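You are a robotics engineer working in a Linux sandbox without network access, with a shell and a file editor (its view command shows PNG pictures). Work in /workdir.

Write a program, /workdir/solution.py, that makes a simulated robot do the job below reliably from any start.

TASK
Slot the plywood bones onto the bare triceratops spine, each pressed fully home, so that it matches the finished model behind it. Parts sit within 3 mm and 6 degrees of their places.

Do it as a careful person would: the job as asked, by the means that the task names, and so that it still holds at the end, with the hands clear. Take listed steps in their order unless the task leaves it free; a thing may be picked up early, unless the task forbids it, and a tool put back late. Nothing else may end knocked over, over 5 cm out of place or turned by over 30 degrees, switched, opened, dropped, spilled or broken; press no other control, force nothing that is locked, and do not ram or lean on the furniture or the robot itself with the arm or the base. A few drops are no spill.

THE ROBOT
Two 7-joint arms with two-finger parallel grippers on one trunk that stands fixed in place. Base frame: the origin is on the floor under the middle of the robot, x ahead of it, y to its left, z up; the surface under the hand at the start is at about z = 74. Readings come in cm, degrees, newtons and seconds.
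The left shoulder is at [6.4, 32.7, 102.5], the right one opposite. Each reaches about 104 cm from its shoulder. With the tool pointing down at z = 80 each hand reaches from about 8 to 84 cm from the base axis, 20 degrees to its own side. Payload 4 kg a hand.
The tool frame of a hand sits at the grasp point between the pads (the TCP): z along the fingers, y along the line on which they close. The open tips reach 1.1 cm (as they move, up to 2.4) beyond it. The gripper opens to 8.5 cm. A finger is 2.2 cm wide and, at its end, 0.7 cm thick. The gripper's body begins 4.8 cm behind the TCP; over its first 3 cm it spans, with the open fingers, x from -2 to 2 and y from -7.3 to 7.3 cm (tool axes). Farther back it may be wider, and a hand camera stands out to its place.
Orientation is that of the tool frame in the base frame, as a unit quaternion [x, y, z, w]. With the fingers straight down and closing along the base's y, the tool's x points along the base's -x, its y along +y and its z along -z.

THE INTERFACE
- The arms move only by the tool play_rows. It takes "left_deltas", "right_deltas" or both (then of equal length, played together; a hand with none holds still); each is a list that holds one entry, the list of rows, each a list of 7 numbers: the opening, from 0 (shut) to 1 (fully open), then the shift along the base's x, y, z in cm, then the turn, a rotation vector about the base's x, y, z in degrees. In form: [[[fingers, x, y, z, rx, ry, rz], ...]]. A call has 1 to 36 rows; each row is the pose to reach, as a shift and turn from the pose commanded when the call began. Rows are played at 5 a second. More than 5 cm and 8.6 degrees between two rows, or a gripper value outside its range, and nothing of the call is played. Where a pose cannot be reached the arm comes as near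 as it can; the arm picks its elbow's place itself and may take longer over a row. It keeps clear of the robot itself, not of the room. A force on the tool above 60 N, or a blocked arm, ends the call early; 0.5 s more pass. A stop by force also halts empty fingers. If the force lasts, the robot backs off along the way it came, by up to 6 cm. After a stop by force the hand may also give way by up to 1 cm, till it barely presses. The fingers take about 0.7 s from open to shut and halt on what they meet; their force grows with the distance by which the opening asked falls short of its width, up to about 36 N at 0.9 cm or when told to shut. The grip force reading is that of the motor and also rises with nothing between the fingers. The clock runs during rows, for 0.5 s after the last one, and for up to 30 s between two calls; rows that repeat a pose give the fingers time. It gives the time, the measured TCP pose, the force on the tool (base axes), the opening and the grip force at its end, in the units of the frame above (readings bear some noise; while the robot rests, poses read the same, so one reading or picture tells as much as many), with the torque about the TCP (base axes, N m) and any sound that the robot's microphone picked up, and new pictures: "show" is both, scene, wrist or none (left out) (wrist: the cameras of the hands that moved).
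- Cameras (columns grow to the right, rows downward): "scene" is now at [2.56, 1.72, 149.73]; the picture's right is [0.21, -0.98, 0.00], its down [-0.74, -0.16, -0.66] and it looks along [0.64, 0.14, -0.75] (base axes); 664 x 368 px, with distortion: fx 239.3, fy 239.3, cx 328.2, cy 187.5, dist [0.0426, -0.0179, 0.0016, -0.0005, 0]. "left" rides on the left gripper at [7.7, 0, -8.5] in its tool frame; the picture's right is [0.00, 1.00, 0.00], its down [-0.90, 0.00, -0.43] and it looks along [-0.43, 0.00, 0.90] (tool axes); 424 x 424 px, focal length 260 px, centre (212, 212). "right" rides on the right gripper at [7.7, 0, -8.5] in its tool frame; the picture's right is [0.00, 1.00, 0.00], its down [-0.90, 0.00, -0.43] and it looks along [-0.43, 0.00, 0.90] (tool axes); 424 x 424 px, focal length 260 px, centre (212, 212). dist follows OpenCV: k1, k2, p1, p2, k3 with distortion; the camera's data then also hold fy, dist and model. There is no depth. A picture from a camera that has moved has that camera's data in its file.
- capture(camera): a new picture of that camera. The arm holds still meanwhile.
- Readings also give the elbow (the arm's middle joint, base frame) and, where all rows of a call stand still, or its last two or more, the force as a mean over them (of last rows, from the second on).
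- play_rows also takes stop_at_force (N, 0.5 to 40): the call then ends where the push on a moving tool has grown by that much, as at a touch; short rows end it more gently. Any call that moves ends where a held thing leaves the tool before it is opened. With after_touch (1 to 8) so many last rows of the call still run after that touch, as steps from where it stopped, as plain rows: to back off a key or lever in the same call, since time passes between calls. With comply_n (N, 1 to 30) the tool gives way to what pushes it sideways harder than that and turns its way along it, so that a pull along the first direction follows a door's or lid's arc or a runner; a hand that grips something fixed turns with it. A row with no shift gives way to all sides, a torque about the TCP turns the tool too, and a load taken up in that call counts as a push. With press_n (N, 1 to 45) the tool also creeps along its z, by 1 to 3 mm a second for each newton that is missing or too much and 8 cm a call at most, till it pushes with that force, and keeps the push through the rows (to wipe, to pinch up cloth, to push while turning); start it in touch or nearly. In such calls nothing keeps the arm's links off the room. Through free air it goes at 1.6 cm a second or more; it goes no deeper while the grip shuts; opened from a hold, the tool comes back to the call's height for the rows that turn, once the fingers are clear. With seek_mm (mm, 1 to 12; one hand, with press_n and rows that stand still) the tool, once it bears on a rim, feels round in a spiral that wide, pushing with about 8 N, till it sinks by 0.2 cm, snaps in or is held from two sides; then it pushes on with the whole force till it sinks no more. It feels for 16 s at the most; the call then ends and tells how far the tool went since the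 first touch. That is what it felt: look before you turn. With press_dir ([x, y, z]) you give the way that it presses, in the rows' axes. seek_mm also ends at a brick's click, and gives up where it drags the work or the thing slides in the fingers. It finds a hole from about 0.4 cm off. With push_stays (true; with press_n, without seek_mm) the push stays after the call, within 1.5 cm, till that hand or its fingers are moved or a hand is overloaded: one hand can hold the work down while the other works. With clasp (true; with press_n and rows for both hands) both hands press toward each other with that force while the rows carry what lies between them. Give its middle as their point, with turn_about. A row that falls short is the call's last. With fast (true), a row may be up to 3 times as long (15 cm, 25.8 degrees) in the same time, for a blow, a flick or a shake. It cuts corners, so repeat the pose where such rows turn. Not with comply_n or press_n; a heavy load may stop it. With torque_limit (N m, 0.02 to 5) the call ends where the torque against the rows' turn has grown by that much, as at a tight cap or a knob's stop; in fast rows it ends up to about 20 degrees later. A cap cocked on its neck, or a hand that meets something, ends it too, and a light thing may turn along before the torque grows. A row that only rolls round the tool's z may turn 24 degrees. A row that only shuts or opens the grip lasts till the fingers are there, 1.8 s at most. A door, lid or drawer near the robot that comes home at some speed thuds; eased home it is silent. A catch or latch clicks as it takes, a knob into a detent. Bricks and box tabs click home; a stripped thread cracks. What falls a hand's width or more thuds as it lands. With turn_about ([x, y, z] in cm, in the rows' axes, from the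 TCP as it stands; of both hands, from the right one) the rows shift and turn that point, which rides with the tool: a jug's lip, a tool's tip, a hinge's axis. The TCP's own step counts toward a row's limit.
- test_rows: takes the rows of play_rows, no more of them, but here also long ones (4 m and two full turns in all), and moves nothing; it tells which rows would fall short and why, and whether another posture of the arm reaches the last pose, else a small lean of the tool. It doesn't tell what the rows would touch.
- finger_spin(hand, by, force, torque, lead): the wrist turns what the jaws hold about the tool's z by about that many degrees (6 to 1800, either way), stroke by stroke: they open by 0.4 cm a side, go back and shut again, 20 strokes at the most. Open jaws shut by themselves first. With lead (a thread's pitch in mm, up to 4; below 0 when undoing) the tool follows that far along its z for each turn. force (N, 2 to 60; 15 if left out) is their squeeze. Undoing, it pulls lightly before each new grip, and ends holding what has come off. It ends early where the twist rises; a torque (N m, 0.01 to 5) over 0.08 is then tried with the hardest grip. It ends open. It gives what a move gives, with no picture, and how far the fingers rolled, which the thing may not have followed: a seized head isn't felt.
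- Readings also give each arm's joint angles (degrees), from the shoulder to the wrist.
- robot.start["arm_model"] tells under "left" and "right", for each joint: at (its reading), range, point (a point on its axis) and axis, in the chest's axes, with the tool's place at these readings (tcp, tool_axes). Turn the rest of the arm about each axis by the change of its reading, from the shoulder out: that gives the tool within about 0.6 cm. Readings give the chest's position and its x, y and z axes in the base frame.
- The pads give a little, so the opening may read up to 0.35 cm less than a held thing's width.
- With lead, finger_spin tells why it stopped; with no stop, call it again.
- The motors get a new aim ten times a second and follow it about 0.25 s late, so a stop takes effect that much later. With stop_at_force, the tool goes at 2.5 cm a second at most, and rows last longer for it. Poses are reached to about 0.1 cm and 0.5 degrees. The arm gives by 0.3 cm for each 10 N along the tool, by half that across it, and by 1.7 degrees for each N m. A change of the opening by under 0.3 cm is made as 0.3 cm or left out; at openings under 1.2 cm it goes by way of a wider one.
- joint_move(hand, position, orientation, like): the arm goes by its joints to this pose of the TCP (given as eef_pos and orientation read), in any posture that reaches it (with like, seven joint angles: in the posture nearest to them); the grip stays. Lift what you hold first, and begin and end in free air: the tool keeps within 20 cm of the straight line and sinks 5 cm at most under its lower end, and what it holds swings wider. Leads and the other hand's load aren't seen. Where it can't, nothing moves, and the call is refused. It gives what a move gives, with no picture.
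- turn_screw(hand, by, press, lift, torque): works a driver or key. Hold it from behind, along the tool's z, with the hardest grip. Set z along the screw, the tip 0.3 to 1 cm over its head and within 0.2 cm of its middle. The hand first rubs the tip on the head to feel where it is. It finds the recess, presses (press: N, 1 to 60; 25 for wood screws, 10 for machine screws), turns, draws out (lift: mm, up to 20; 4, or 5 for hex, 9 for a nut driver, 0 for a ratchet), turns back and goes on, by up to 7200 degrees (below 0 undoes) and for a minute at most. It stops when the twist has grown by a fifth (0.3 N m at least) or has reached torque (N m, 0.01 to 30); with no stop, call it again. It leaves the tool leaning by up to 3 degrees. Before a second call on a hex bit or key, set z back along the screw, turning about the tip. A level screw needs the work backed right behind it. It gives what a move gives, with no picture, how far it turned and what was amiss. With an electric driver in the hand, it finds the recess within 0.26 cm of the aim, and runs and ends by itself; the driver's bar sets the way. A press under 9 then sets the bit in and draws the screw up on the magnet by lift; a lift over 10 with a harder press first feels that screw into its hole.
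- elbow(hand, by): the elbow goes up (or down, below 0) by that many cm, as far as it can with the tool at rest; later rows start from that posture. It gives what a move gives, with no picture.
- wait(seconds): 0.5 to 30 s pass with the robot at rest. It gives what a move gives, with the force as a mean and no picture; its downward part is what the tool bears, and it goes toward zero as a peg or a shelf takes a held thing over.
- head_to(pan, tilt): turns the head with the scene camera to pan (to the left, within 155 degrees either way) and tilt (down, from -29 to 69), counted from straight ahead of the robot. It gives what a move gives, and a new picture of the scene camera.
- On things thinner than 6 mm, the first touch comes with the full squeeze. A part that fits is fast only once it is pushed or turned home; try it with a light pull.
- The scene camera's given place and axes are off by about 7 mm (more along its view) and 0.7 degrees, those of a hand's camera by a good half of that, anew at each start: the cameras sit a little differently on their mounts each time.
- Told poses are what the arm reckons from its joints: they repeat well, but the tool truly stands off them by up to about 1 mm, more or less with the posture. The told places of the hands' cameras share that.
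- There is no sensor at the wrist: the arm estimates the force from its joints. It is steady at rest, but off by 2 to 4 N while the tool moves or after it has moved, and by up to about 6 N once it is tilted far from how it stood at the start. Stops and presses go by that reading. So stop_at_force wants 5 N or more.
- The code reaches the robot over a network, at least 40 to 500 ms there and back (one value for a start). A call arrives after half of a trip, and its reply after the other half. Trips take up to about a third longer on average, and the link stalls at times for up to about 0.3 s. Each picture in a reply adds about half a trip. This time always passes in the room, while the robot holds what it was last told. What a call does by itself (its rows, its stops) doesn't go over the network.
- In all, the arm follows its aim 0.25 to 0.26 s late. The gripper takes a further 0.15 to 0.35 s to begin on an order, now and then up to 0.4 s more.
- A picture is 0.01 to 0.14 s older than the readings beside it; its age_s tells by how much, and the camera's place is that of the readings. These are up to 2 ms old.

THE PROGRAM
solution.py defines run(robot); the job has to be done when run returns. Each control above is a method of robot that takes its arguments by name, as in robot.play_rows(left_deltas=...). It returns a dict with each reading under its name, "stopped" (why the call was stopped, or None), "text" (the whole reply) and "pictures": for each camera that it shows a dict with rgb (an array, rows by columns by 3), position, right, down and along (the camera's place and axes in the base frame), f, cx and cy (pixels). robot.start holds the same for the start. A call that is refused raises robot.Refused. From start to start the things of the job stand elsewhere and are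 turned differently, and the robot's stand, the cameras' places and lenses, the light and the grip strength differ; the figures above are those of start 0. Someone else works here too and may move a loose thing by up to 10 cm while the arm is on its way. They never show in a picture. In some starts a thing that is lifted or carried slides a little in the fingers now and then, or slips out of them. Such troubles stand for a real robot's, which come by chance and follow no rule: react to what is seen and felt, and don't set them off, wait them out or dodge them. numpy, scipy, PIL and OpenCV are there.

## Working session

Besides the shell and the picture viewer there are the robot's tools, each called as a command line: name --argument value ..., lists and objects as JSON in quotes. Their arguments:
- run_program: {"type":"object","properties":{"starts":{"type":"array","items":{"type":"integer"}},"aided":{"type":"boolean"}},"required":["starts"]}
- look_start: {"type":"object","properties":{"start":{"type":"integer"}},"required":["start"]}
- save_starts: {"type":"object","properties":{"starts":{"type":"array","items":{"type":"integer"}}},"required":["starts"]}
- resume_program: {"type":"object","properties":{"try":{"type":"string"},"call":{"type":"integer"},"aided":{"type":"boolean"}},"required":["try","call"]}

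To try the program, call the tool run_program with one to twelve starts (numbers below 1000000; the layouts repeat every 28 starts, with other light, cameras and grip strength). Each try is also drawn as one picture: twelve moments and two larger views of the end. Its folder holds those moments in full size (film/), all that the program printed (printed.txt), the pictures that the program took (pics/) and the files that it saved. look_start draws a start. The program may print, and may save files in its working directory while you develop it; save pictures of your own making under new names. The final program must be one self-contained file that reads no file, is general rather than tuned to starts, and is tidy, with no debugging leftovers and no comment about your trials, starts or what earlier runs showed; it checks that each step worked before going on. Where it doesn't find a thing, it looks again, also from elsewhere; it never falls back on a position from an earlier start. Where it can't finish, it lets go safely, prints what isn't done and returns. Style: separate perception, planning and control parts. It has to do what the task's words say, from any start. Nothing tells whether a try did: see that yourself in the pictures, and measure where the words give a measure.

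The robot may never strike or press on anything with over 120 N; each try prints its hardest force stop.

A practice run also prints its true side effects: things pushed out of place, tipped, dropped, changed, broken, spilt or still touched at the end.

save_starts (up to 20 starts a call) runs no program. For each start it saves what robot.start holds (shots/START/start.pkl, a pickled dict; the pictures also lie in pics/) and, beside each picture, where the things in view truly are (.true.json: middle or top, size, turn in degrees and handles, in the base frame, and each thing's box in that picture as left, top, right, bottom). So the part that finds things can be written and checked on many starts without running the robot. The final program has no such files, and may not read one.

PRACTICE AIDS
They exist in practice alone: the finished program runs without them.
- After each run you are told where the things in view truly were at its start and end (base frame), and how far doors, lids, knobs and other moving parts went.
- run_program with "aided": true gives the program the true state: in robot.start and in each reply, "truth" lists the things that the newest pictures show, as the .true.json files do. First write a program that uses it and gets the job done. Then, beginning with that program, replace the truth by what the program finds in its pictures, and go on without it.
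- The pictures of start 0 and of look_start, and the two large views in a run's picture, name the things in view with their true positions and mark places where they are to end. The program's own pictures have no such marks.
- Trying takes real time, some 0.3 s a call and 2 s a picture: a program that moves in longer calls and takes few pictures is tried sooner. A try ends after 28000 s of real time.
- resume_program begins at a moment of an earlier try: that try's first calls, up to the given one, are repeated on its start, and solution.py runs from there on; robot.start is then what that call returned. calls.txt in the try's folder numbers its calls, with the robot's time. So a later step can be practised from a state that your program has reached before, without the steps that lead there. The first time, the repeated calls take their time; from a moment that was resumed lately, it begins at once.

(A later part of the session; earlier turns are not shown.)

run_program --starts '[130,131,132,133,134,135,136,137,138,139,140,141]'

```text
start 130: the program ran to its end; ended at 625 s after 240 calls; force stops 0; side effects: none; picture: runs/020_start130/film.png
truly, at the start (base frame, cm): dinosaur spine middle [57.2, -15.2, 80.8], turned -155.0 degrees; middle rib middle [60.2, 17.8, 78.1], turned -153.0 degrees; long rib middle [63.8, 20.5, 78.9], turned -153.0 degrees; short rib middle [56.3, 15.8, 77.4], turned -153.0 degrees; brown hip bone middle [68.2, 12.0, 77.3], turned -153.0 degrees; green hind leg middle [64.7, -37.5, 79.6], turned -117.0 degrees; green hind leg middle [61.0, -44.6, 79.6], turned -117.0 degrees; yellow shoulder bone middle [64.3, 10.0, 77.3], turned -153.0 degrees; blue foreleg middle [60.2, -35.2, 79.3], turned -117.0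 degrees; blue foreleg middle [56.6, -42.3, 79.3], turned -117.0 degrees; orange frill middle [60.6, 7.5, 77.7], turned -153.0 degrees; bone holder middle [62.4, 13.6, 74.9], turned -63.0 degrees; leg holder middle [60.6, -39.8, 74.9], turned -117.0 degrees
truly, at the end (base frame, cm): dinosaur spine middle [57.2, -15.2, 80.8], turned -155.0 degrees; middle rib middle [60.4, -13.7, 85.4], turned -155.0 degrees; long rib middle [57.9, -14.9, 84.6], turned -155.0 degrees; short rib middle [55.3, -16.1, 85.8], turned -155.0 degrees; brown hip bone middle [62.9, -12.5, 86.1], turned -155.0 degrees; green hind leg middle [62.2, -9.0, 81.8], turned -155.0 degrees; green hind leg middle [65.2, -15.3, 81.8], turned -155.0 degrees; yellow shoulder bone middle [52.8, -17.2, 85.6], turned -155.0 degrees; blue foreleg middle [50.5, -14.5, 81.4], turned -155.0 degrees; blue foreleg middle [53.4, -20.8, 81.4], turned -155.0 degrees; orange frill middle [49.7, -18.7, 86.1], turned -155.0 degrees; leg holder middle [60.5, -39.8, 74.9], turned -118.0 degrees

start 131: the program ran to its end; ended at 668 s after 288 calls; force stops 0; side effects: none; picture: runs/020_start131/film.png
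truly, at the start (base frame, cm): dinosaur spine middle [68.0, -2.4, 80.8], turned -128.0 degrees; middle rib middle [69.8, 36.4, 78.1], turned 162.0 degrees; long rib middle [74.2, 35.7, 78.9], turned 162.0 degrees; short rib middle [65.6, 37.7, 77.4], turned 162.0 degrees; brown hip bone middle [71.3, 26.7, 77.3], turned 162.0 degrees; green hind leg middle [59.4, -26.7, 79.6], turned -91.0 degrees; green hind leg middle [59.3, -34.7, 79.6], turned -91.0 degrees; yellow shoulder bone middle [67.1, 28.0, 77.3], turned 162.0 degrees; blue foreleg middle [54.4, -26.6, 79.3], turned -91.0 degrees; blue foreleg middle [54.3, -34.6, 79.3], turned -91.0 degrees; orange frill middle [62.8, 28.9, 77.7], turned 162.0 degrees; leg holder middle [56.8, -30.6, 74.9], turned -91.0 degrees; bone holder middle [68.4, 31.8, 74.9], turned -108.0 degrees
truly, at the end (base frame, cm): dinosaur spine middle [68.0, -2.4, 80.8], turned -128.0 degrees; middle rib middle [70.2, 0.4, 85.4], turned 52.0 degrees; long rib middle [68.5, -1.8, 84.6], turned 52.0 degrees; short rib middle [66.8, -4.0, 85.8], turned 52.0 degrees; brown hip bone middle [71.9, 2.6, 86.1], turned 52.0 degrees; green hind leg middle [75.2, 1.2, 81.8], turned -128.0 degrees; green hind leg middle [69.6, 5.4, 81.8], turned -128.0 degrees; yellow shoulder bone middle [65.1, -6.3, 85.6], turned 52.0 degrees; blue foreleg middle [61.7, -4.9, 81.4], turned -128.0 degrees; blue foreleg middle [67.3, -9.2, 81.4], turned -128.0 degrees; orange frill middle [63.0, -9.0, 86.1], turned 53.0 degrees; leg holder middle [56.9, -30.6, 74.9], turned -90.0 degrees

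start 132: the program ran to its end; ended at 709 s after 257 calls; force stops 0; side effects: none; picture: runs/020_start132/film.png
truly, at the start (base frame, cm): dinosaur spine middle [65.3, 0.3, 80.8], turned -102.0 degrees; middle rib middle [60.4, 37.3, 78.1], turned 154.0 degrees; long rib middle [64.7, 36.0, 78.9], turned 154.0 degrees; short rib middle [56.4, 39.2, 77.4], turned 154.0 degrees; brown hip bone middle [60.5, 27.4, 77.3], turned 154.0 degrees; green hind leg middle [76.2, -30.7, 79.6], turned -108.0 degrees; green hind leg middle [73.7, -38.3, 79.6], turned -108.0 degrees; yellow shoulder bone middle [56.6, 29.3, 77.3], turned 154.0 degrees; blue foreleg middle [71.5, -29.1, 79.3], turned -108.0 degrees; blue foreleg middle [68.9, -36.7, 79.3], turned -108.0 degrees; orange frill middle [52.4, 30.8, 77.7], turned 154.0 degrees; bone holder middle [58.3, 32.9, 74.9], turned -116.0 degrees
truly, at the end (base frame, cm): dinosaur spine middle [65.3, 0.3, 80.8], turned -102.0 degrees; middle rib middle [66.0, 3.8, 85.4], turned 78.0 degrees; long rib middle [65.4, 1.1, 84.6], turned 78.0 degrees; short rib middle [64.8, -1.7, 85.8], turned 78.0 degrees; brown hip bone middle [66.6, 6.5, 86.1], turned 78.0 degrees; green hind leg middle [63.4, 8.1, 81.8], turned -102.0 degrees; green hind leg middle [70.2, 6.6, 81.8], turned -102.0 degrees; yellow shoulder bone middle [64.2, -4.4, 85.6], turned 78.0 degrees; blue foreleg middle [60.6, -4.6, 81.4], turned -102.0 degrees; blue foreleg middle [67.5, -6.0, 81.4], turned -102.0 degrees; orange frill middle [63.5, -7.7, 86.1], turned 78.0 degrees; bone holder middle [58.1, 33.0, 74.9], turned -116.0 degrees

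start 133: the program ran to its end; ended at 726 s after 244 calls; force stops 0; side effects: none; picture: runs/020_start133/film.png
truly, at the start (base frame, cm): dinosaur spine middle [62.6, -4.7, 80.8], turned 99.0 degrees; middle rib middle [72.2, 29.7, 78.1], turned 180.0 degrees; long rib middle [76.6, 30.4, 78.9], turned 180.0 degrees; short rib middle [67.8, 29.7, 77.4], turned 180.0 degrees; brown hip bone middle [76.5, 20.9, 77.3], turned 180.0 degrees; green hind leg middle [66.7, -30.8, 79.6], turned -114.0 degrees; green hind leg middle [63.4, -38.1, 79.6], turned -114.0 degrees; yellow shoulder bone middle [72.1, 20.9, 77.3], turned 180.0 degrees; blue foreleg middle [62.1, -28.7, 79.3], turned -114.0 degrees; blue foreleg middle [58.9, -36.1, 79.3], turned -114.0 degrees; orange frill middle [67.7, 20.4, 77.7], turned 180.0 degrees; leg holder middle [62.8, -33.4, 74.9], turned -114.0 degrees; bone holder middle [72.2, 24.9, 74.9], turned -90.0 degrees
truly, at the end (base frame, cm): dinosaur spine middle [62.6, -4.7, 80.8], turned 99.0 degrees; middle rib middle [63.2, -8.2, 85.4], turned -81.0 degrees; long rib middle [62.7, -5.4, 84.6], turned -81.0 degrees; short rib middle [62.3, -2.7, 85.8], turned -81.0 degrees; brown hip bone middle [63.6, -11.0, 86.1], turned -81.0 degrees; green hind leg middle [67.2, -11.3, 81.8], turned 99.0 degrees; green hind leg middle [60.3, -12.4, 81.8], turned 99.0 degrees; yellow shoulder bone middle [61.9, 0.1, 85.6], turned -81.0 degrees; blue foreleg middle [65.2, 1.6, 81.4], turned 99.0 degrees; blue foreleg middle [58.3, 0.5, 81.4], turned 99.0 degrees; orange frill middle [61.3, 3.5, 86.1], turned -81.0 degrees; leg holder middle [62.8, -33.4, 74.9], turned -114.0 degrees

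start 134: the program ran to its end; ended at 649 s after 237 calls; force stops 0; side effects: none; picture: runs/020_start134/film.png
truly, at the start (base frame, cm): dinosaur spine middle [51.9, 10.3, 80.8], turned -123.0 degrees; middle rib middle [53.1, 45.7, 78.1], turned 155.0 degrees; long rib middle [57.3, 44.5, 78.9], turned 155.0 degrees; short rib middle [49.1, 47.6, 77.4], turned 155.0 degrees; brown hip bone middle [53.3, 35.9, 77.3], turned 155.0 degrees; green hind leg middle [60.4, -21.9, 79.6], turned -124.0 degrees; green hind leg middle [55.9, -28.5, 79.6], turned -124.0 degrees; yellow shoulder bone middle [49.3, 37.8, 77.3], turned 155.0 degrees; blue foreleg middle [56.3, -19.0, 79.3], turned -124.0 degrees; blue foreleg middle [51.8, -25.7, 79.3], turned -124.0 degrees; orange frill middle [45.1, 39.2, 77.7], turned 155.0 degrees; bone holder middle [51.0, 41.4, 74.9], turned -115.0 degrees; leg holder middle [56.1, -23.7, 74.9], turned -124.0 degrees
truly, at the end (base frame, cm): dinosaur spine middle [51.9, 10.3, 80.8], turned -123.0 degrees; middle rib middle [53.8, 13.2, 85.4], turned 57.0 degrees; long rib middle [52.3, 10.9, 84.6], turned 57.0 degrees; short rib middle [50.8, 8.5, 85.8], turned 57.0 degrees; brown hip bone middle [55.3, 15.6, 86.1], turned 57.0 degrees; green hind leg middle [52.8, 18.2, 81.8], turned -123.0 degrees; green hind leg middle [58.7, 14.4, 81.8], turned -123.0 degrees; yellow shoulder bone middle [49.3, 6.2, 85.6], turned 57.0 degrees; blue foreleg middle [45.8, 7.3, 81.4], turned -122.0 degrees; blue foreleg middle [51.7, 3.5, 81.4], turned -123.0 degrees; orange frill middle [47.4, 3.3, 86.1], turned 57.0 degrees; bone holder middle [50.9, 41.4, 74.9], turned -116.0 degrees

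start 135: the program ran to its end; ended at 821 s after 307 calls; force stops 0; side effects: none; picture: runs/020_start135/film.png
truly, at the start (base frame, cm): dinosaur spine middle [69.1, 0.8, 80.8], turned 82.0 degrees; middle rib middle [74.9, 39.6, 78.1], turned 149.0 degrees; long rib middle [79.0, 37.9, 78.9], turned 149.0 degrees; short rib middle [71.1, 41.9, 77.4], turned 149.0 degrees; brown hip bone middle [74.1, 29.8, 77.3], turned 149.0 degrees; green hind leg middle [74.8, -28.3, 79.6], turned -111.0 degrees; green hind leg middle [71.9, -35.8, 79.6], turned -111.0 degrees; yellow shoulder bone middle [70.3, 32.1, 77.3], turned 149.0 degrees; blue foreleg middle [70.2, -26.5, 79.3], turned -111.0 degrees; blue foreleg middle [67.3, -33.9, 79.3], turned -111.0 degrees; orange frill middle [66.3, 33.9, 77.7], turned 149.0 degrees; bone holder middle [72.4, 35.5, 74.9], turned -121.0 degrees; leg holder middle [71.0, -31.1, 74.9], turned -111.0 degrees
truly, at the end (base frame, cm): dinosaur spine middle [65.2, -1.9, 80.8], turned 82.0 degrees; middle rib middle [64.7, -5.4, 85.4], turned 82.0 degrees; long rib middle [65.1, -2.6, 84.6], turned 81.0 degrees; short rib middle [65.5, 0.2, 85.8], turned 81.0 degrees; brown hip bone middle [64.3, -8.1, 86.1], turned 81.0 degrees; green hind leg middle [67.6, -9.5, 81.8], turned 82.0 degrees; green hind leg middle [60.7, -8.5, 81.8], turned 82.0 degrees; yellow shoulder bone middle [65.9, 2.9, 85.6], turned 82.0 degrees; blue foreleg middle [69.5, 3.4, 81.4], turned 82.0 degrees; blue foreleg middle [62.5, 4.4, 81.4], turned 81.0 degrees; orange frill middle [66.4, 6.3, 86.1], turned 82.0 degrees
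shoulder bone: the grasp does not suit its seat

start 136: the program ran to its end; ended at 654 s after 254 calls; force stops 0; side effects: none; picture: runs/020_start136/film.png
truly, at the start (base frame, cm): dinosaur spine middle [61.1, -3.7, 80.8], turned 143.0 degrees; middle rib middle [52.5, 28.3, 78.1], turned -147.0 degrees; long rib middle [55.8, 31.3, 78.9], turned -147.0 degrees; short rib middle [48.8, 25.9, 77.4], turned -147.0 degrees; brown hip bone middle [61.0, 23.2, 77.3], turned -147.0 degrees; green hind leg middle [59.1, -29.2, 79.6], turned -114.0 degrees; green hind leg middle [55.9, -36.4, 79.6], turned -114.0 degrees; yellow shoulder bone middle [57.3, 20.9, 77.3], turned -147.0 degrees; blue foreleg middle [54.6, -27.1, 79.3], turned -114.0 degrees; blue foreleg middle [51.3, -34.4, 79.3], turned -114.0 degrees; orange frill middle [53.8, 18.1, 77.7], turned -147.0 degrees; leg holder middle [55.2, -31.7, 74.9], turned -114.0 degrees; bone holder middle [55.1, 24.3, 74.9], turned -57.0 degrees
truly, at the end (base frame, cm): dinosaur spine middle [57.9, -1.5, 80.8], turned 143.0 degrees; middle rib middle [60.7, -3.6, 85.4], turned 143.0 degrees; long rib middle [58.5, -1.9, 84.6], turned 143.0 degrees; short rib middle [56.2, -0.3, 85.8], turned 143.0 degrees; brown hip bone middle [62.9, -5.3, 86.1], turned 143.0 degrees; green hind leg middle [65.7, -3.0, 81.8], turned 143.0 degrees; green hind leg middle [61.5, -8.6, 81.8], turned 143.0 degrees; yellow shoulder bone middle [54.0, 1.4, 85.6], turned 143.0 degrees; blue foreleg middle [55.3, 4.8, 81.4], turned 143.0 degrees; blue foreleg middle [51.1, -0.8, 81.4], turned 143.0 degrees; orange frill middle [51.3, 3.5, 86.1], turned 143.0 degrees; leg holder middle [55.3,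 -31.8, 74.9], turned -114.0 degrees

start 137: the program ran to its end; ended at 802 s after 304 calls; force stops 0; side effects: none; picture: runs/020_start137/film.png
truly, at the start (base frame, cm): dinosaur spine middle [48.3, -6.2, 80.8], turned 174.0 degrees; middle rib middle [57.1, 23.1, 78.1], turned -161.0 degrees; long rib middle [61.0, 25.1, 78.9], turned -161.0 degrees; short rib middle [52.9, 21.6, 77.4], turned -161.0 degrees; brown hip bone middle [64.1, 16.1, 77.3], turned -161.0 degrees; green hind leg middle [56.7, -32.4, 79.6], turned -90.0 degrees; green hind leg middle [56.8, -40.4, 79.6], turned -90.0 degrees; yellow shoulder bone middle [59.9, 14.7, 77.3], turned -161.0 degrees; blue foreleg middle [51.7, -32.5, 79.3], turned -90.0 degrees; blue foreleg middle [51.8, -40.5, 79.3], turned -90.0 degrees; orange frill middle [55.9, 12.8, 77.7], turned -161.0 degrees; leg holder middle [54.3, -36.4, 74.9], turned -90.0 degrees; bone holder middle [58.6, 18.5, 74.9], turned -71.0 degrees
truly, at the end (base frame, cm): dinosaur spine middle [48.3, -6.2, 80.8], turned 174.0 degrees; middle rib middle [51.9, -6.6, 85.4], turned 174.0 degrees; long rib middle [49.1, -6.3, 84.6], turned 174.0 degrees; short rib middle [46.3, -6.0, 85.8], turned 174.0 degrees; brown hip bone middle [54.6, -6.9, 86.1], turned 174.0 degrees; green hind leg middle [55.1, -10.4, 81.8], turned 174.0 degrees; green hind leg middle [55.9, -3.5, 81.8], turned 174.0 degrees; yellow shoulder bone middle [43.5, -5.7, 85.6], turned 174.0 degrees; blue foreleg middle [42.2, -9.1, 81.4], turned 174.0 degrees; blue foreleg middle [42.9, -2.1, 81.4], turned 174.0 degrees; orange frill middle [40.1, -5.3, 86.1], turned -6.0 degrees; leg holder middle [54.2, -36.4, 74.9],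 turned -90.0 degrees
foreleg: the piece slipped out of the right hand
frill: the piece slipped out of the left hand

start 138: the program ran to its end; ended at 696 s after 277 calls; force stops 0; side effects: none; picture: runs/020_start138/film.png
truly, at the start (base frame, cm): dinosaur spine middle [69.4, 3.7, 80.8], turned -153.0 degrees; middle rib middle [50.3, 35.9, 78.1], turned -143.0 degrees; long rib middle [53.4, 39.1, 78.9], turned -143.0 degrees; short rib middle [46.8, 33.2, 77.4], turned -143.0 degrees; brown hip bone middle [59.1, 31.4, 77.3], turned -143.0 degrees; green hind leg middle [63.6, -22.5, 79.6], turned -59.0 degrees; green hind leg middle [67.7, -29.3, 79.6], turned -59.0 degrees; yellow shoulder bone middle [55.6, 28.8, 77.3], turned -143.0 degrees; blue foreleg middle [59.3, -25.0, 79.3], turned -59.0 degrees; blue foreleg middle [63.4, -31.9, 79.3], turned -59.0 degrees; orange frill middle [52.4, 25.8, 77.7], turned -143.0 degrees; leg holder middle [63.5, -27.2, 74.9], turned -59.0 degrees; bone holder middle [53.2, 32.0, 74.9], turned -53.0 degrees
truly, at the end (base frame, cm): dinosaur spine middle [66.0, 1.9, 80.8], turned -152.0 degrees; middle rib middle [69.1, 3.5, 85.4], turned -152.0 degrees; long rib middle [66.7, 2.3, 84.6], turned -152.0 degrees; short rib middle [64.2, 0.9, 85.8], turned -152.0 degrees; brown hip bone middle [71.6, 4.8, 86.1], turned -152.0 degrees; green hind leg middle [74.0, 2.1, 81.8], turned -152.0 degrees; green hind leg middle [70.8, 8.3, 81.8], turned -153.0 degrees; yellow shoulder bone middle [61.7, -0.3, 85.6], turned -152.0 degrees; blue foreleg middle [62.5, -3.9, 81.4], turned -152.0 degrees; blue foreleg middle [59.2, 2.3, 81.4], turned -152.0 degrees; orange frill middle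 [58.7, -1.9, 86.1], turned -152.0 degrees; bone holder middle [53.2, 32.0, 74.9], turned -53.0 degrees

start 139: the program ran to its end; ended at 650 s after 257 calls; force stops 0; side effects: none; picture: runs/020_start139/film.png
truly, at the start (base frame, cm): dinosaur spine middle [68.5, 3.4, 80.8], turned 35.0 degrees; middle rib middle [67.1, 42.8, 78.1], turned -152.0 degrees; long rib middle [70.7, 45.5, 78.9], turned -152.0 degrees; short rib middle [63.2, 40.7, 77.4], turned -152.0 degrees; brown hip bone middle [75.1, 37.1, 77.3], turned -152.0 degrees; green hind leg middle [68.5, -25.9, 79.6], turned -93.0 degrees; green hind leg middle [68.1, -33.9, 79.6], turned -93.0 degrees; yellow shoulder bone middle [71.2, 35.0, 77.3], turned -152.0 degrees; blue foreleg middle [63.5, -25.7, 79.3], turned -93.0 degrees; blue foreleg middle [63.1, -33.7, 79.3], turned -93.0 degrees; orange frill middle [67.6, 32.5, 77.7], turned -152.0 degrees; bone holder middle [69.4, 38.6, 74.9], turned -62.0 degrees; leg holder middle [65.8, -29.8, 74.9], turned -93.0 degrees
truly, at the end (base frame, cm): dinosaur spine middle [65.3, 1.9, 80.8], turned 35.0 degrees; middle rib middle [62.4, -0.1, 85.4], turned -145.0 degrees; long rib middle [64.6, 1.5, 84.6], turned -145.0 degrees; short rib middle [67.0, 3.1, 85.8], turned -146.0 degrees; brown hip bone middle [60.1, -1.7, 86.1], turned -145.0 degrees; green hind leg middle [61.4, -5.1, 81.8], turned 35.0 degrees; green hind leg middle [57.4, 0.7, 81.8], turned 35.0 degrees; yellow shoulder bone middle [69.2, 4.7, 85.6], turned -145.0 degrees; blue foreleg middle [72.0, 2.4, 81.4], turned 35.0 degrees; blue foreleg middle [68.0, 8.1, 81.4], turned 35.0 degrees; orange frill middle [72.0, 6.6, 86.1], turned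 -145.0 degrees

start 140: the program ran to its end; ended at 869 s after 300 calls; force stops 0; side effects: none; picture: runs/020_start140/film.png
truly, at the start (base frame, cm): dinosaur spine middle [68.0, 10.4, 80.8], turned -164.0 degrees; middle rib middle [66.2, 39.8, 78.1], turned 160.0 degrees; long rib middle [70.5, 38.9, 78.9], turned 160.0 degrees; short rib middle [62.0, 41.3, 77.4], turned 160.0 degrees; brown hip bone middle [67.2, 30.0, 77.3], turned 160.0 degrees; green hind leg middle [64.5, -10.8, 79.6], turned -94.0 degrees; green hind leg middle [64.0, -18.8, 79.6], turned -94.0 degrees; yellow shoulder bone middle [63.1, 31.5, 77.3], turned 160.0 degrees; blue foreleg middle [59.6, -10.4, 79.3], turned -94.0 degrees; blue foreleg middle [59.0, -18.4, 79.3], turned -94.0 degrees; orange frill middle [58.8, 32.5, 77.7], turned 160.0 degrees; leg holder middle [61.8, -14.6, 74.9], turned -94.0 degrees; bone holder middle [64.5, 35.2, 74.9], turned -110.0 degrees
truly, at the end (base frame, cm): dinosaur spine middle [64.2, 10.8, 80.8], turned -164.0 degrees; middle rib middle [67.7, 11.8, 85.4], turned 16.0 degrees; long rib middle [65.0, 11.0, 84.6], turned 16.0 degrees; short rib middle [62.3, 10.3, 85.8], turned 16.0 degrees; brown hip bone middle [70.3, 12.6, 86.1], turned 16.0 degrees; green hind leg middle [70.2, 16.2, 81.8], turned -164.0 degrees; green hind leg middle [72.1, 9.4, 81.8], turned -164.0 degrees; yellow shoulder bone middle [59.6, 9.5, 85.6], turned 16.0 degrees; blue foreleg middle [57.7, 12.6, 81.4], turned -164.0 degrees; blue foreleg middle [59.6, 5.9, 81.4], turned -164.0 degrees; orange frill middle [56.3, 8.6, 86.1], turned 16.0 degrees
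foreleg: it does not go into its slot

start 141: the program ran to its end; ended at 688 s after 257 calls; force stops 0; side effects: none; picture: runs/020_start141/film.png
truly, at the start (base frame, cm): dinosaur spine middle [57.8, -3.2, 80.8], turned 2.0 degrees; middle rib middle [49.9, 25.5, 78.1], turned -147.0 degrees; long rib middle [53.2, 28.5, 78.9], turned -147.0 degrees; short rib middle [46.2, 23.1, 77.4], turned -147.0 degrees; brown hip bone middle [58.3, 20.5, 77.3], turned -147.0 degrees; green hind leg middle [71.4, -29.5, 79.6], turned -64.0 degrees; green hind leg middle [74.9, -36.7, 79.6], turned -64.0 degrees; yellow shoulder bone middle [54.6, 18.1, 77.3], turned -147.0 degrees; blue foreleg middle [66.9, -31.6, 79.3], turned -64.0 degrees; blue foreleg middle [70.4, -38.8, 79.3], turned -64.0 degrees; orange frill middle [51.2, 15.3, 77.7], turned -147.0 degrees; bone holder middle [52.5, 21.4, 74.9], turned -57.0 degrees
truly, at the end (base frame, cm): dinosaur spine middle [57.8, -3.2, 80.8], turned 2.0 degrees; middle rib middle [54.2, -3.4, 85.4], turned -178.0 degrees; long rib middle [57.0, -3.3, 84.6], turned -177.0 degrees; short rib middle [59.8, -3.2, 85.8], turned -177.0 degrees; brown hip bone middle [51.4, -3.5, 86.1], turned -177.0 degrees; green hind leg middle [50.4, 0.0, 81.8], turned 2.0 degrees; green hind leg middle [50.7, -7.0, 81.8], turned 3.0 degrees; yellow shoulder bone middle [62.6, -3.0, 85.6], turned -178.0 degrees; blue foreleg middle [63.7, -6.5, 81.4], turned 3.0 degrees; blue foreleg middle [63.4, 0.5, 81.4], turned 2.0 degrees; orange frill middle [66.0, -2.9, 86.1], turned -178.0 degrees
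```

```bash
cd /workdir; ls runs/020_start135 | head; head -60 runs/020_start135/calls.txt | cut -c1-220; grep -n "def plan_slide" -B12 -A62 src/40_planning.py
```

```text
calls.txt
film
film.png
pics
printed.txt
solution.py
1 8.2 s joint_move
2 9.6 s play_rows
3 17.6 s joint_move
4 18.9 s head_to
5 23.2 s play_rows
6 23.4 s capture
7 30.6 s play_rows
8 30.9 s capture
9 35.9 s play_rows
10 36.1 s capture
11 42.3 s play_rows
12 42.6 s capture
13 51.5 s play_rows
14 51.8 s capture
15 57.5 s play_rows
16 57.8 s capture
17 62.5 s play_rows
18 62.7 s capture
19 69.9 s play_rows
20 72.1 s play_rows
21 76.9 s play_rows
22 79.2 s play_rows
23 79.5 s capture
24 86.5 s play_rows
25 86.8 s capture
26 105.1 s play_rows
27 105.3 s capture
28 108.8 s play_rows
29 115.1 s play_rows
30 116.7 s play_rows
31 120.6 s play_rows
32 121.6 s play_rows
33 123.9 s play_rows
34 126.3 s play_rows
35 128.1 s play_rows
36 128.4 s capture
37 134.7 s play_rows
38 134.9 s capture
39 138.6 s play_rows
40 145.4 s play_rows
41 147.2 s play_rows
42 149.0 s play_rows
43 153.6 s play_rows
44 159.2 s play_rows
45 162.3 s play_rows
46 162.6 s capture
47 163.0 s capture
48 168.5 s play_rows
49 168.7 s capture
50 169.1 s capture
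51 174.4 s play_rows
52 175.5 s play_rows
53 176.7 s play_rows
54 178.2 s play_rows
55 179.8 s play_rows
56 181.8 s play_rows
57 182.1 s capture
58 185.9 s play_rows
59 186.2 s capture
60 190.2 s play_rows
389-    """The arm and handle with which to slide a board to that pose, or None."""
390-    options = [(work_strain(arm.model, board.link.pose @ handle, 2) + work_strain(arm.model, goal @ handle, 2)
391-                + np.linalg.norm(handle[:2, 3]) / 6 + 6 * (1 + handle[2, 2]), arm, handle)
392-               for handle in handles(world, board) for arm in arms]
393-    own = transform(inverse(board.link.pose), cloud(world.group(board)))
394-    for cost, arm, handle in sorted(options, key=by_first):
395-        if (cost < np.inf and hand_shape(PICK_GAP).clearance(handle, own) > 0.35
396-                and all(has_room(world, place @ handle, board) for place in (board.link.pose, goal))):
397-            return arm, handle
398-    return None
399-
400-
401:def plan_slide(world, arms, steps):
402-    """Where a step is out of easy reach: (board, goal, arm, handle) of a slide that helps, or None."""
403-    costs = outlook(world, arms, steps)
404-    hard = [index for index, cost in costs.items() if cost > AWKWARD]
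405-    if not hard:
406-        return None
407-
408-    def cost_with(board, goal, chosen=None):
409-        was, board.link.pose = board.link.pose, goal
410-        total = sum(outlook(world, arms, steps, chosen).values())
411-        board.link.pose = was
412-        return total + separation(board.origin, goal)[1] / 40
413-
414-    kinds = {steps[index][0] for index in hard}
415-    boards = [world.spine] + [board for board in world.holders if any(piece.kind in kinds for piece in world.on(board))]
416-    slides = sorted(((board, goal) for board in boards for goal in slide_goals(world, board)),
417-                    key=lambda slide: cost_with(*slide, hard))
418-    for total, board, goal in sorted(((cost_with(*slide), *slide) for slide in slides[:5]), key=by_first):
419-        handle = total < sum(costs.values()) - 2 and plan_handle(world, arms, board, goal)
420-        if handle:
421-            return board, goal, *handle
422-    return None
```

View /workdir/runs/020_start135/film.png

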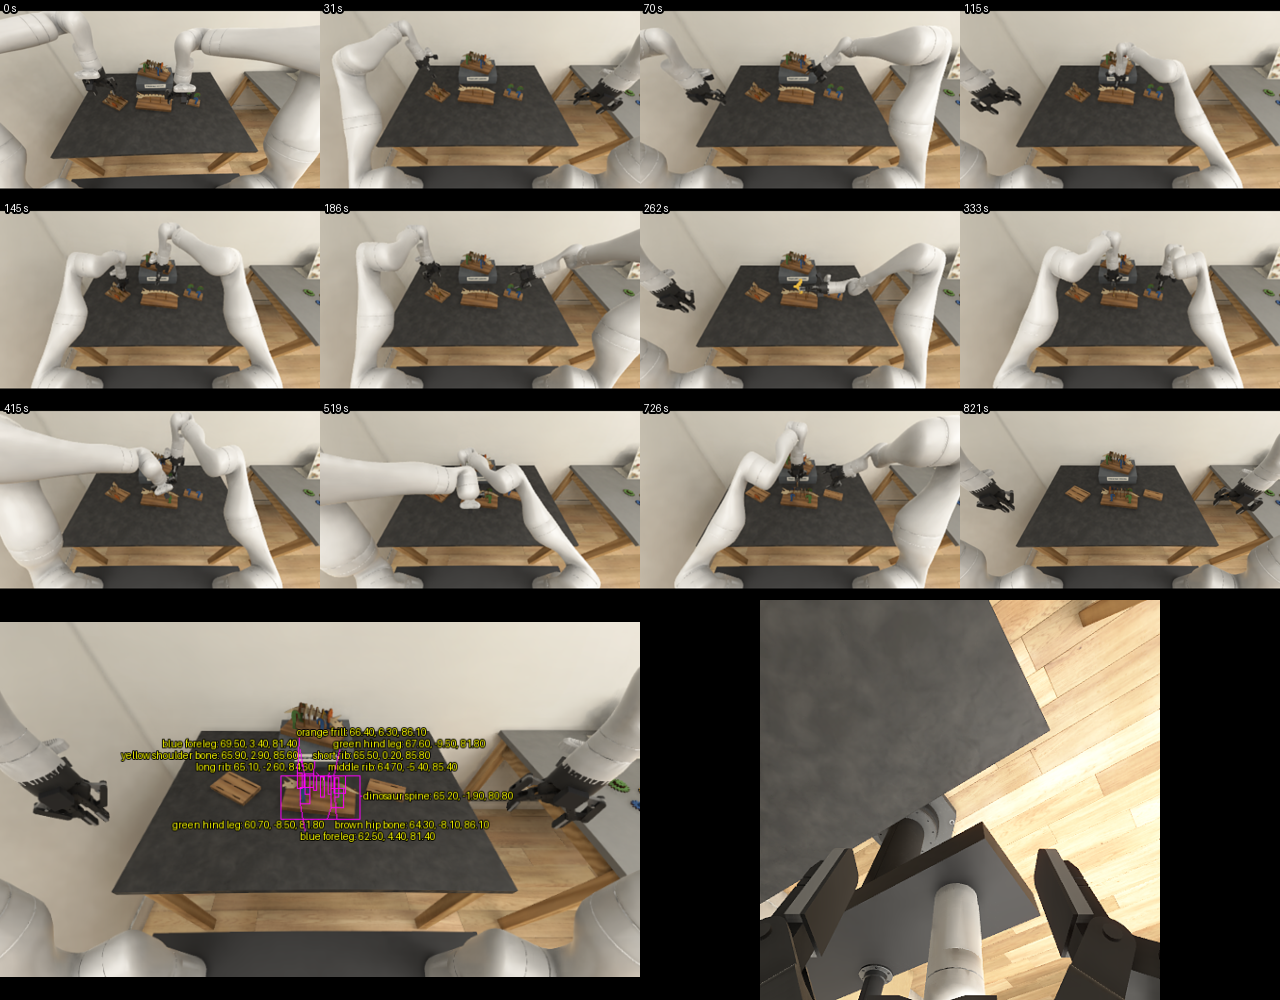

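```bash
cd /workdir; sed -n 1,40p src/40_planning.py; sed -n 325,388p src/40_planning.py; grep -h -A0 "^    > slide\|^      spine \[.*\] .* right\|^      spine \[.*\] .* left" runs/01[6-9]_start*/trace.txt | head -40
```

```text
# ======================================================================================
# Planning: postures, paths, viewpoints and grasps
# ======================================================================================

POINTING_DOWN = np.diag([1.0, -1.0, -1.0])
CEILING = TABLE_HEIGHT + 17.5
PICK_GAP, RELEASE_GAP = 2.0, 1.5
LOW_HOVER = JOINT_OVERLAP + 0.5
PARK_POSTURE = (-33, 5, 0, 100, 0, 75, 0)
ARM_CLEARANCE = 2.0
MOST_SLIDE = 4.2
AWKWARD, IMPOSSIBLE = 3.2, 30
# For each of an arm's limits, the share of the way there that is kept free for what later measurements change.
LIMIT_MARGINS = np.array([0.18, 0.06, 0.04, 0.08, 0.1, 0.03])


def tool_axes(yaw, lean=(0, 0, 0)):
    return turn(lean) @ turn(UP * yaw) @ POINTING_DOWN


def leaning_axes(angles, yaw_step):
    """(angle, axes) of the tool at all yaws, pointing down or leaning by these angles to any side."""
    leans = [np.zeros(3)] + [angle * turn(UP * side)[0] for angle in angles for side in range(0, 360, 30)]
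    return [(np.linalg.norm(lean), tool_axes(yaw, lean)) for yaw in range(0, 360, yaw_step) for lean in leans]


def yaw_and_lean(tool):
    along = tool[:3, 2]
    axis = np.cross(-UP, along)
    lean = unit(axis) * np.degrees(np.arctan2(np.linalg.norm(axis), -along[2]))
    return bearing(turn(-lean) @ tool[:3, 0]), lean


def signed_angle(a, b, axis):
    return np.degrees(np.arctan2(np.cross(a, b) @ axis, a @ b))


class ArmModel:
    """An arm with its elbow up, for judging which tool poses suit it."""

    at_start = surroundings([body for body in world.group(piece.carrier) if body is not piece], start)
    ends = [(end, surroundings(world.group(world.spine), spine @ end)) for end in equivalents(piece.kind, seat)]
    for tilt, side in itertools.product(sorted(range(-45, 46, 5), key=abs), (1, -1)):
        leaning = (tilt / 22) ** 2 + abs(tilt) / 60 + 0.3 * (tilt * side > 0)
        for end, at_seat in ends:
            fitting = (best is None or leaning < best.cost) and fitting_grasp(piece.kind, tilt, side, at_start, at_seat)
            for arm in arms if fitting else ():
                weakness, grasp = fitting
                pick, place = start @ grasp, spine @ end @ grasp
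                cost = (leaning + weakness + work_strain(arm.model, pick, HOLDER_DEPTH + 0.4)
                        + work_strain(arm.model, place, LOW_HOVER))
                if (cost < (best.cost if best else np.inf)
                        and has_room(world, pick, piece.carrier) and has_room(world, place, world.spine)):
                    best = Transfer(piece, arm, grasp, end, cost)
    return best


def stock(world, kind):
    return [piece for piece in world.pieces if piece.kind == kind and piece.carrier in world.holders]


def plan_step(world, arms, kind, seat):
    """The easiest transfer of any piece of that kind from a holder, or None."""
    plans = [plan_transfer(world, arms, piece, seat) for piece in stock(world, kind)]
    return min(filter(None, plans), key=lambda plan: plan.cost, default=None)


def outlook(world, arms, steps, chosen=None):
    """What the steps (or the chosen ones among them) would cost, done one after another."""
    before = [(piece, piece.carrier, piece.link.pose) for piece in world.pieces]
    costs = {}
    for index, (kind, seat) in enumerate(steps):
        plan = None
        if chosen is None or index in chosen:
            plan = plan_step(world, arms, kind, seat)
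            costs[index] = plan.cost if plan else IMPOSSIBLE
        (plan.piece if plan else stock(world, kind)[0]).put(world.spine, plan.seat if plan else seat)
    for piece, carrier, frame in before:
        piece.put(carrier, frame)
    return costs


def slide_goals(world, board):
    """Poses near a board's own place to which it can be slid without touching another."""
    others = cKDTree(cloud([body for each in world.boards if each is not board for body in each.fixed[:2]])[:, :2])
    footprint = transform(board.fixed[0].chain[1].pose, board.fixed[0].plate.cloud)
    for direction, angle in itertools.product(range(90, 271, 30), (0, -20, 20)):
        goal = shifted(board.origin @ pose(yaw=angle), MOST_SLIDE * turn(UP * direction)[:, 0])
        points = transform(goal, footprint)
        if others.query(points[:, :2])[0].min() > 3 and world.inside_table(points).min() > 3:
            yield goal


def handles(world, board):
    """Tool poses, in a board's frame, that pinch something by which it can be slid."""
    for tilt, side in itertools.product((0, -10, 10, -20, 20, -30, 30), (1, -1)):
        if board is world.spine:
            yield from (pinch((x, 0, z), tilt, side) for x, z in ((0, 10.4), (-2.8, 10.5), (-12.8, 8.6), (11.3, 8.2)))
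        else:
            yield from (piece.link.pose @ tool for piece in world.on(board)
                        for _, tool in face_grasps(piece.kind, tilt, side)[:1])


def plan_handle(world, arms, board, goal):
      spine [-3.64 -1.98 -0.  ] -19.337947094585974 right [-0.42  0.   12.8 ]
--
    > slide  spine [65.6 -0.5 74. ] right [-0.4  0.  12.8]
--
      spine [-4.17 -2.25  0.01] 0.04935071510548854 left [ 0.42  0.   12.8 ]
--
    > slide  spine [64.6  1.2 74. ] left [ 0.4  0.  12.8]
--
      spine [-3.76 -2.07  0.01] 0.2679975510215339 left [-0.42  0.   12.8 ]
--
    > slide  spine [65.2  1.6 74. ] left [-0.4  0.  12.8]
--
      spine [-3.87  0.43  0.01] -0.15258689433998407 left [ 0.    0.   12.84]
--
    > slide  spine [63.5 10.6 74. ] left [ 0.   0.  12.8]
--
      spine [-3.85  0.05 -0.01] 0.14609676199949245 right [ 0.84  0.   12.69]
--
    > slide  spine [67.1  1.5 74. ] right [ 0.8  0.  12.7]
--
      spine [-4.2  0.   0. ] 0.0 right [ 0.84  0.   12.69]
    > slide  spine [66.7  1.4 74. ] right [ 0.8  0.  12.7]
--
    > slide  bone holder [70.1 30.1 74. ] left [3.7 0.  6.7]
--
      spine [-4.29  0.29  0.01] -0.08301429077249452 right [ 0.42  0.   12.8 ]
    > slide  spine [65.4 -2.1 74. ] right [ 0.4  0.  12.8]
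--
      spine [-3.83  0.05 -0.02] 0.15791168048259435 right [ 0.84  0.   12.69]
--
    > slide  spine [67.1  1.5 74. ] right [ 0.8  0.  12.7]
--
      spine [-4.81 -0.51 -0.  ] -20.082768756192145 left [-0.84  0.   12.69]
--
    > slide  spine [66.6 -3.6 74. ] left [-0.8  0.  12.7]
```

```bash
cd /workdir; awk '{print $1,$2,$4}' runs/020_start140/calls.txt | tr '\n' ';' | sed 's/play_rows/p/g; s/capture/C/g' | fold -w 220; echo; ls runs/020_start140/pics | grep png | tr '\n' ' ' | fold -w 220
```

```text
1 8.0 joint_move;2 9.5 p;3 17.5 joint_move;4 18.8 head_to;5 22.9 p;6 23.1 C;7 30.6 p;8 30.8 C;9 35.4 p;10 35.6 C;11 42.5 p;12 42.7 C;13 53.1 p;14 53.3 C;15 60.6 p;16 60.8 C;17 65.5 p;18 65.8 C;19 71.2 p;20 71.4 C;21 80.5
 p;22 84.6 p;23 84.8 C;24 118.8 p;25 121.5 p;26 124.4 p;27 124.7 C;28 128.1 p;29 134.4 p;30 135.9 p;31 138.7 p;32 139.8 p;33 141.3 p;34 143.6 p;35 145.4 p;36 145.6 C;37 149.8 p;38 150.0 C;39 153.4 p;40 160.2 p;41 161.8 p
;42 163.6 p;43 170.3 p;44 175.5 p;45 179.3 p;46 179.6 C;47 179.9 C;48 184.8 p;49 185.0 C;50 185.3 C;51 190.5 p;52 191.6 p;53 192.7 p;54 194.4 p;55 195.8 p;56 197.8 p;57 198.0 C;58 204.0 p;59 204.2 C;60 207.7 p;61 214.5 p
;62 216.2 p;63 217.9 p;64 222.9 p;65 226.8 p;66 233.3 p;67 238.4 p;68 241.3 p;69 241.8 C;70 242.1 C;71 247.4 p;72 247.6 C;73 247.9 C;74 253.1 p;75 254.2 p;76 255.4 p;77 256.5 p;78 258.6 p;79 260.1 p;80 262.2 p;81 262.4 C
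;82 270.2 p;83 270.4 C;84 273.2 p;85 279.5 p;86 281.2 p;87 282.9 p;88 287.5 p;89 292.3 p;90 295.6 p;91 295.8 C;92 296.1 C;93 303.7 p;94 303.9 C;95 304.2 C;96 309.7 p;97 310.8 p;98 311.9 p;99 312.9 p;100 314.9 p;101 316.3
 p;102 318.6 p;103 318.9 C;104 326.2 p;105 329.5 p;106 329.7 C;107 332.4 p;108 338.7 p;109 340.2 p;110 341.9 p;111 346.4 p;112 350.6 p;113 350.8 C;114 351.2 C;115 359.1 p;116 359.3 C;117 359.7 C;118 365.6 p;119 366.7 p;1
20 367.8 p;121 368.9 p;122 370.8 p;123 372.4 p;124 374.9 p;125 375.1 C;126 381.8 p;127 382.0 C;128 385.0 p;129 391.3 p;130 393.0 p;131 394.7 p;132 399.4 p;133 402.4 p;134 402.6 C;135 402.9 C;136 411.4 p;137 411.6 C;138 4
11.9 C;139 417.7 p;140 419.4 p;141 419.6 C;142 420.0 C;143 425.2 p;144 427.0 p;145 427.2 C;146 427.5 C;147 432.8 p;148 434.5 p;149 434.7 C;150 435.0 C;151 440.4 p;152 442.1 p;153 447.7 p;154 456.2 p;155 457.9 p;156 463.8
 p;157 465.1 p;158 468.4 p;159 470.5 p;160 470.7 C;161 474.5 p;162 474.7 C;163 479.8 p;164 483.3 p;165 483.6 C;166 501.6 p;167 503.7 p;168 509.0 p;169 511.2 p;170 512.8 p;171 521.2 p;172 532.4 p;173 535.9 p;174 536.1 C;1
75 536.4 C;176 544.6 p;177 544.8 C;178 545.1 C;179 551.3 p;180 552.4 p;181 553.5 p;182 555.0 p;183 556.4 p;184 558.9 p;185 559.1 C;186 563.5 p;187 563.7 C;188 566.5 p;189 572.7 p;190 574.4 p;191 576.1 p;192 580.7 p;193 5
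82.4 p;194 582.8 C;195 583.1 C;196 591.5 p;197 591.7 C;198 592.0 C;199 598.3 p;200 599.4 p;201 600.5 p;202 601.6 p;203 603.5 p;204 605.0 p;205 607.5 p;206 607.7 C;207 611.4 p;208 611.6 C;209 614.7 p;210 621.0 p;211 622.5
 p;212 624.3 p;213 629.2 p;214 635.8 p;215 640.9 p;216 643.4 p;217 643.6 C;218 643.9 C;219 650.1 p;220 650.3 C;221 650.7 C;222 656.5 p;223 657.6 p;224 658.7 p;225 660.2 p;226 661.5 p;227 663.4 p;228 663.6 C;229 669.8 p;2
30 669.9 C;231 673.1 p;232 679.4 p;233 680.9 p;234 682.6 p;235 687.8 p;236 690.3 p;237 696.8 p;238 702.3 p;239 704.8 p;240 705.0 C;241 705.4 C;242 712.0 p;243 712.2 C;244 712.5 C;245 718.6 p;246 719.7 p;247 720.8 p;248 7
21.9 p;249 724.0 p;250 725.3 p;251 727.2 p;252 727.4 C;253 733.7 p;254 733.8 C;255 736.7 p;256 743.3 p;257 744.8 p;258 746.5 p;259 751.5 p;260 754.0 p;261 760.5 p;262 765.6 p;263 768.2 p;264 768.4 C;265 768.7 C;266 775.1
 p;267 775.3 C;268 775.6 C;269 781.8 p;270 782.9 p;271 784.0 p;272 785.1 p;273 787.2 p;274 788.7 p;275 790.6 p;276 790.8 C;277 797.0 p;278 797.2 C;279 799.9 p;280 806.8 p;281 808.3 p;282 810.0 p;283 815.0 p;284 817.5 p;2
85 824.0 p;286 828.1 p;287 828.3 C;288 828.6 C;289 840.8 p;290 841.0 C;291 841.3 C;292 852.1 p;293 853.2 p;294 854.3 p;295 855.8 p;296 857.3 p;297 859.4 p;298 859.6 C;299 865.4 p;300 869.3 p;
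000_left.png 000_right.png 000_scene.png 006_scene.png 008_left.png 011_left.png 013_left.png 016_left.png 019_right.png 022_right.png 024_right.png 028_right.png 032_right.png 037_left.png 049_left.png 051_left.png 062_
left.png 063_right.png 066_left.png 067_right.png 075_right.png 077_left.png 090_left.png 091_right.png 093_left.png 094_right.png 103_right.png 106_right.png 115_right.png 116_left.png 119_right.png 120_left.png 128_lef
t.png 132_left.png 140_left.png 141_right.png 143_left.png 144_right.png 153_right.png 155_right.png 163_right.png 164_left.png 167_right.png 168_left.png 171_right.png 172_left.png 175_right.png 176_left.png 180_right.p
ng 181_left.png 192_right.png 194_right.png 198_right.png 209_right.png 210_left.png 212_right.png 213_left.png 220_left.png 222_right.png 230_right.png 231_left.png 233_right.png 234_left.png 243_left.png 245_left.png 2
55_left.png 256_right.png 258_left.png 259_right.png 266_right.png 269_left.png 279_left.png 281_right.png 283_left.png 284_right.png 292_right.png 294_left.png 305_left.png 306_right.png 308_left.png 309_right.png 318_r
ight.png 320_left.png 330_left.png 331_right.png 333_left.png 334_right.png 341_right.png 
```

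```bash
cd /workdir; python3 - <<'E'
import cv2,numpy as np
d='runs/020_start140/pics/'
n=['163_right','164_left','167_right','168_left','175_right','176_left','209_right','210_left','212_right','213_left','220_left','198_right']
ims=[]
for x in n:
    im=cv2.imread(d+x+'.png'); cv2.putText(im,x,(5,20),0,.6,(0,0,255),2); ims.append(im)
cv2.imwrite('v/o.png',np.vstack([np.hstack(ims[i:i+4]) for i in (0,4,8)]))
E
```

```text
(no output)
```

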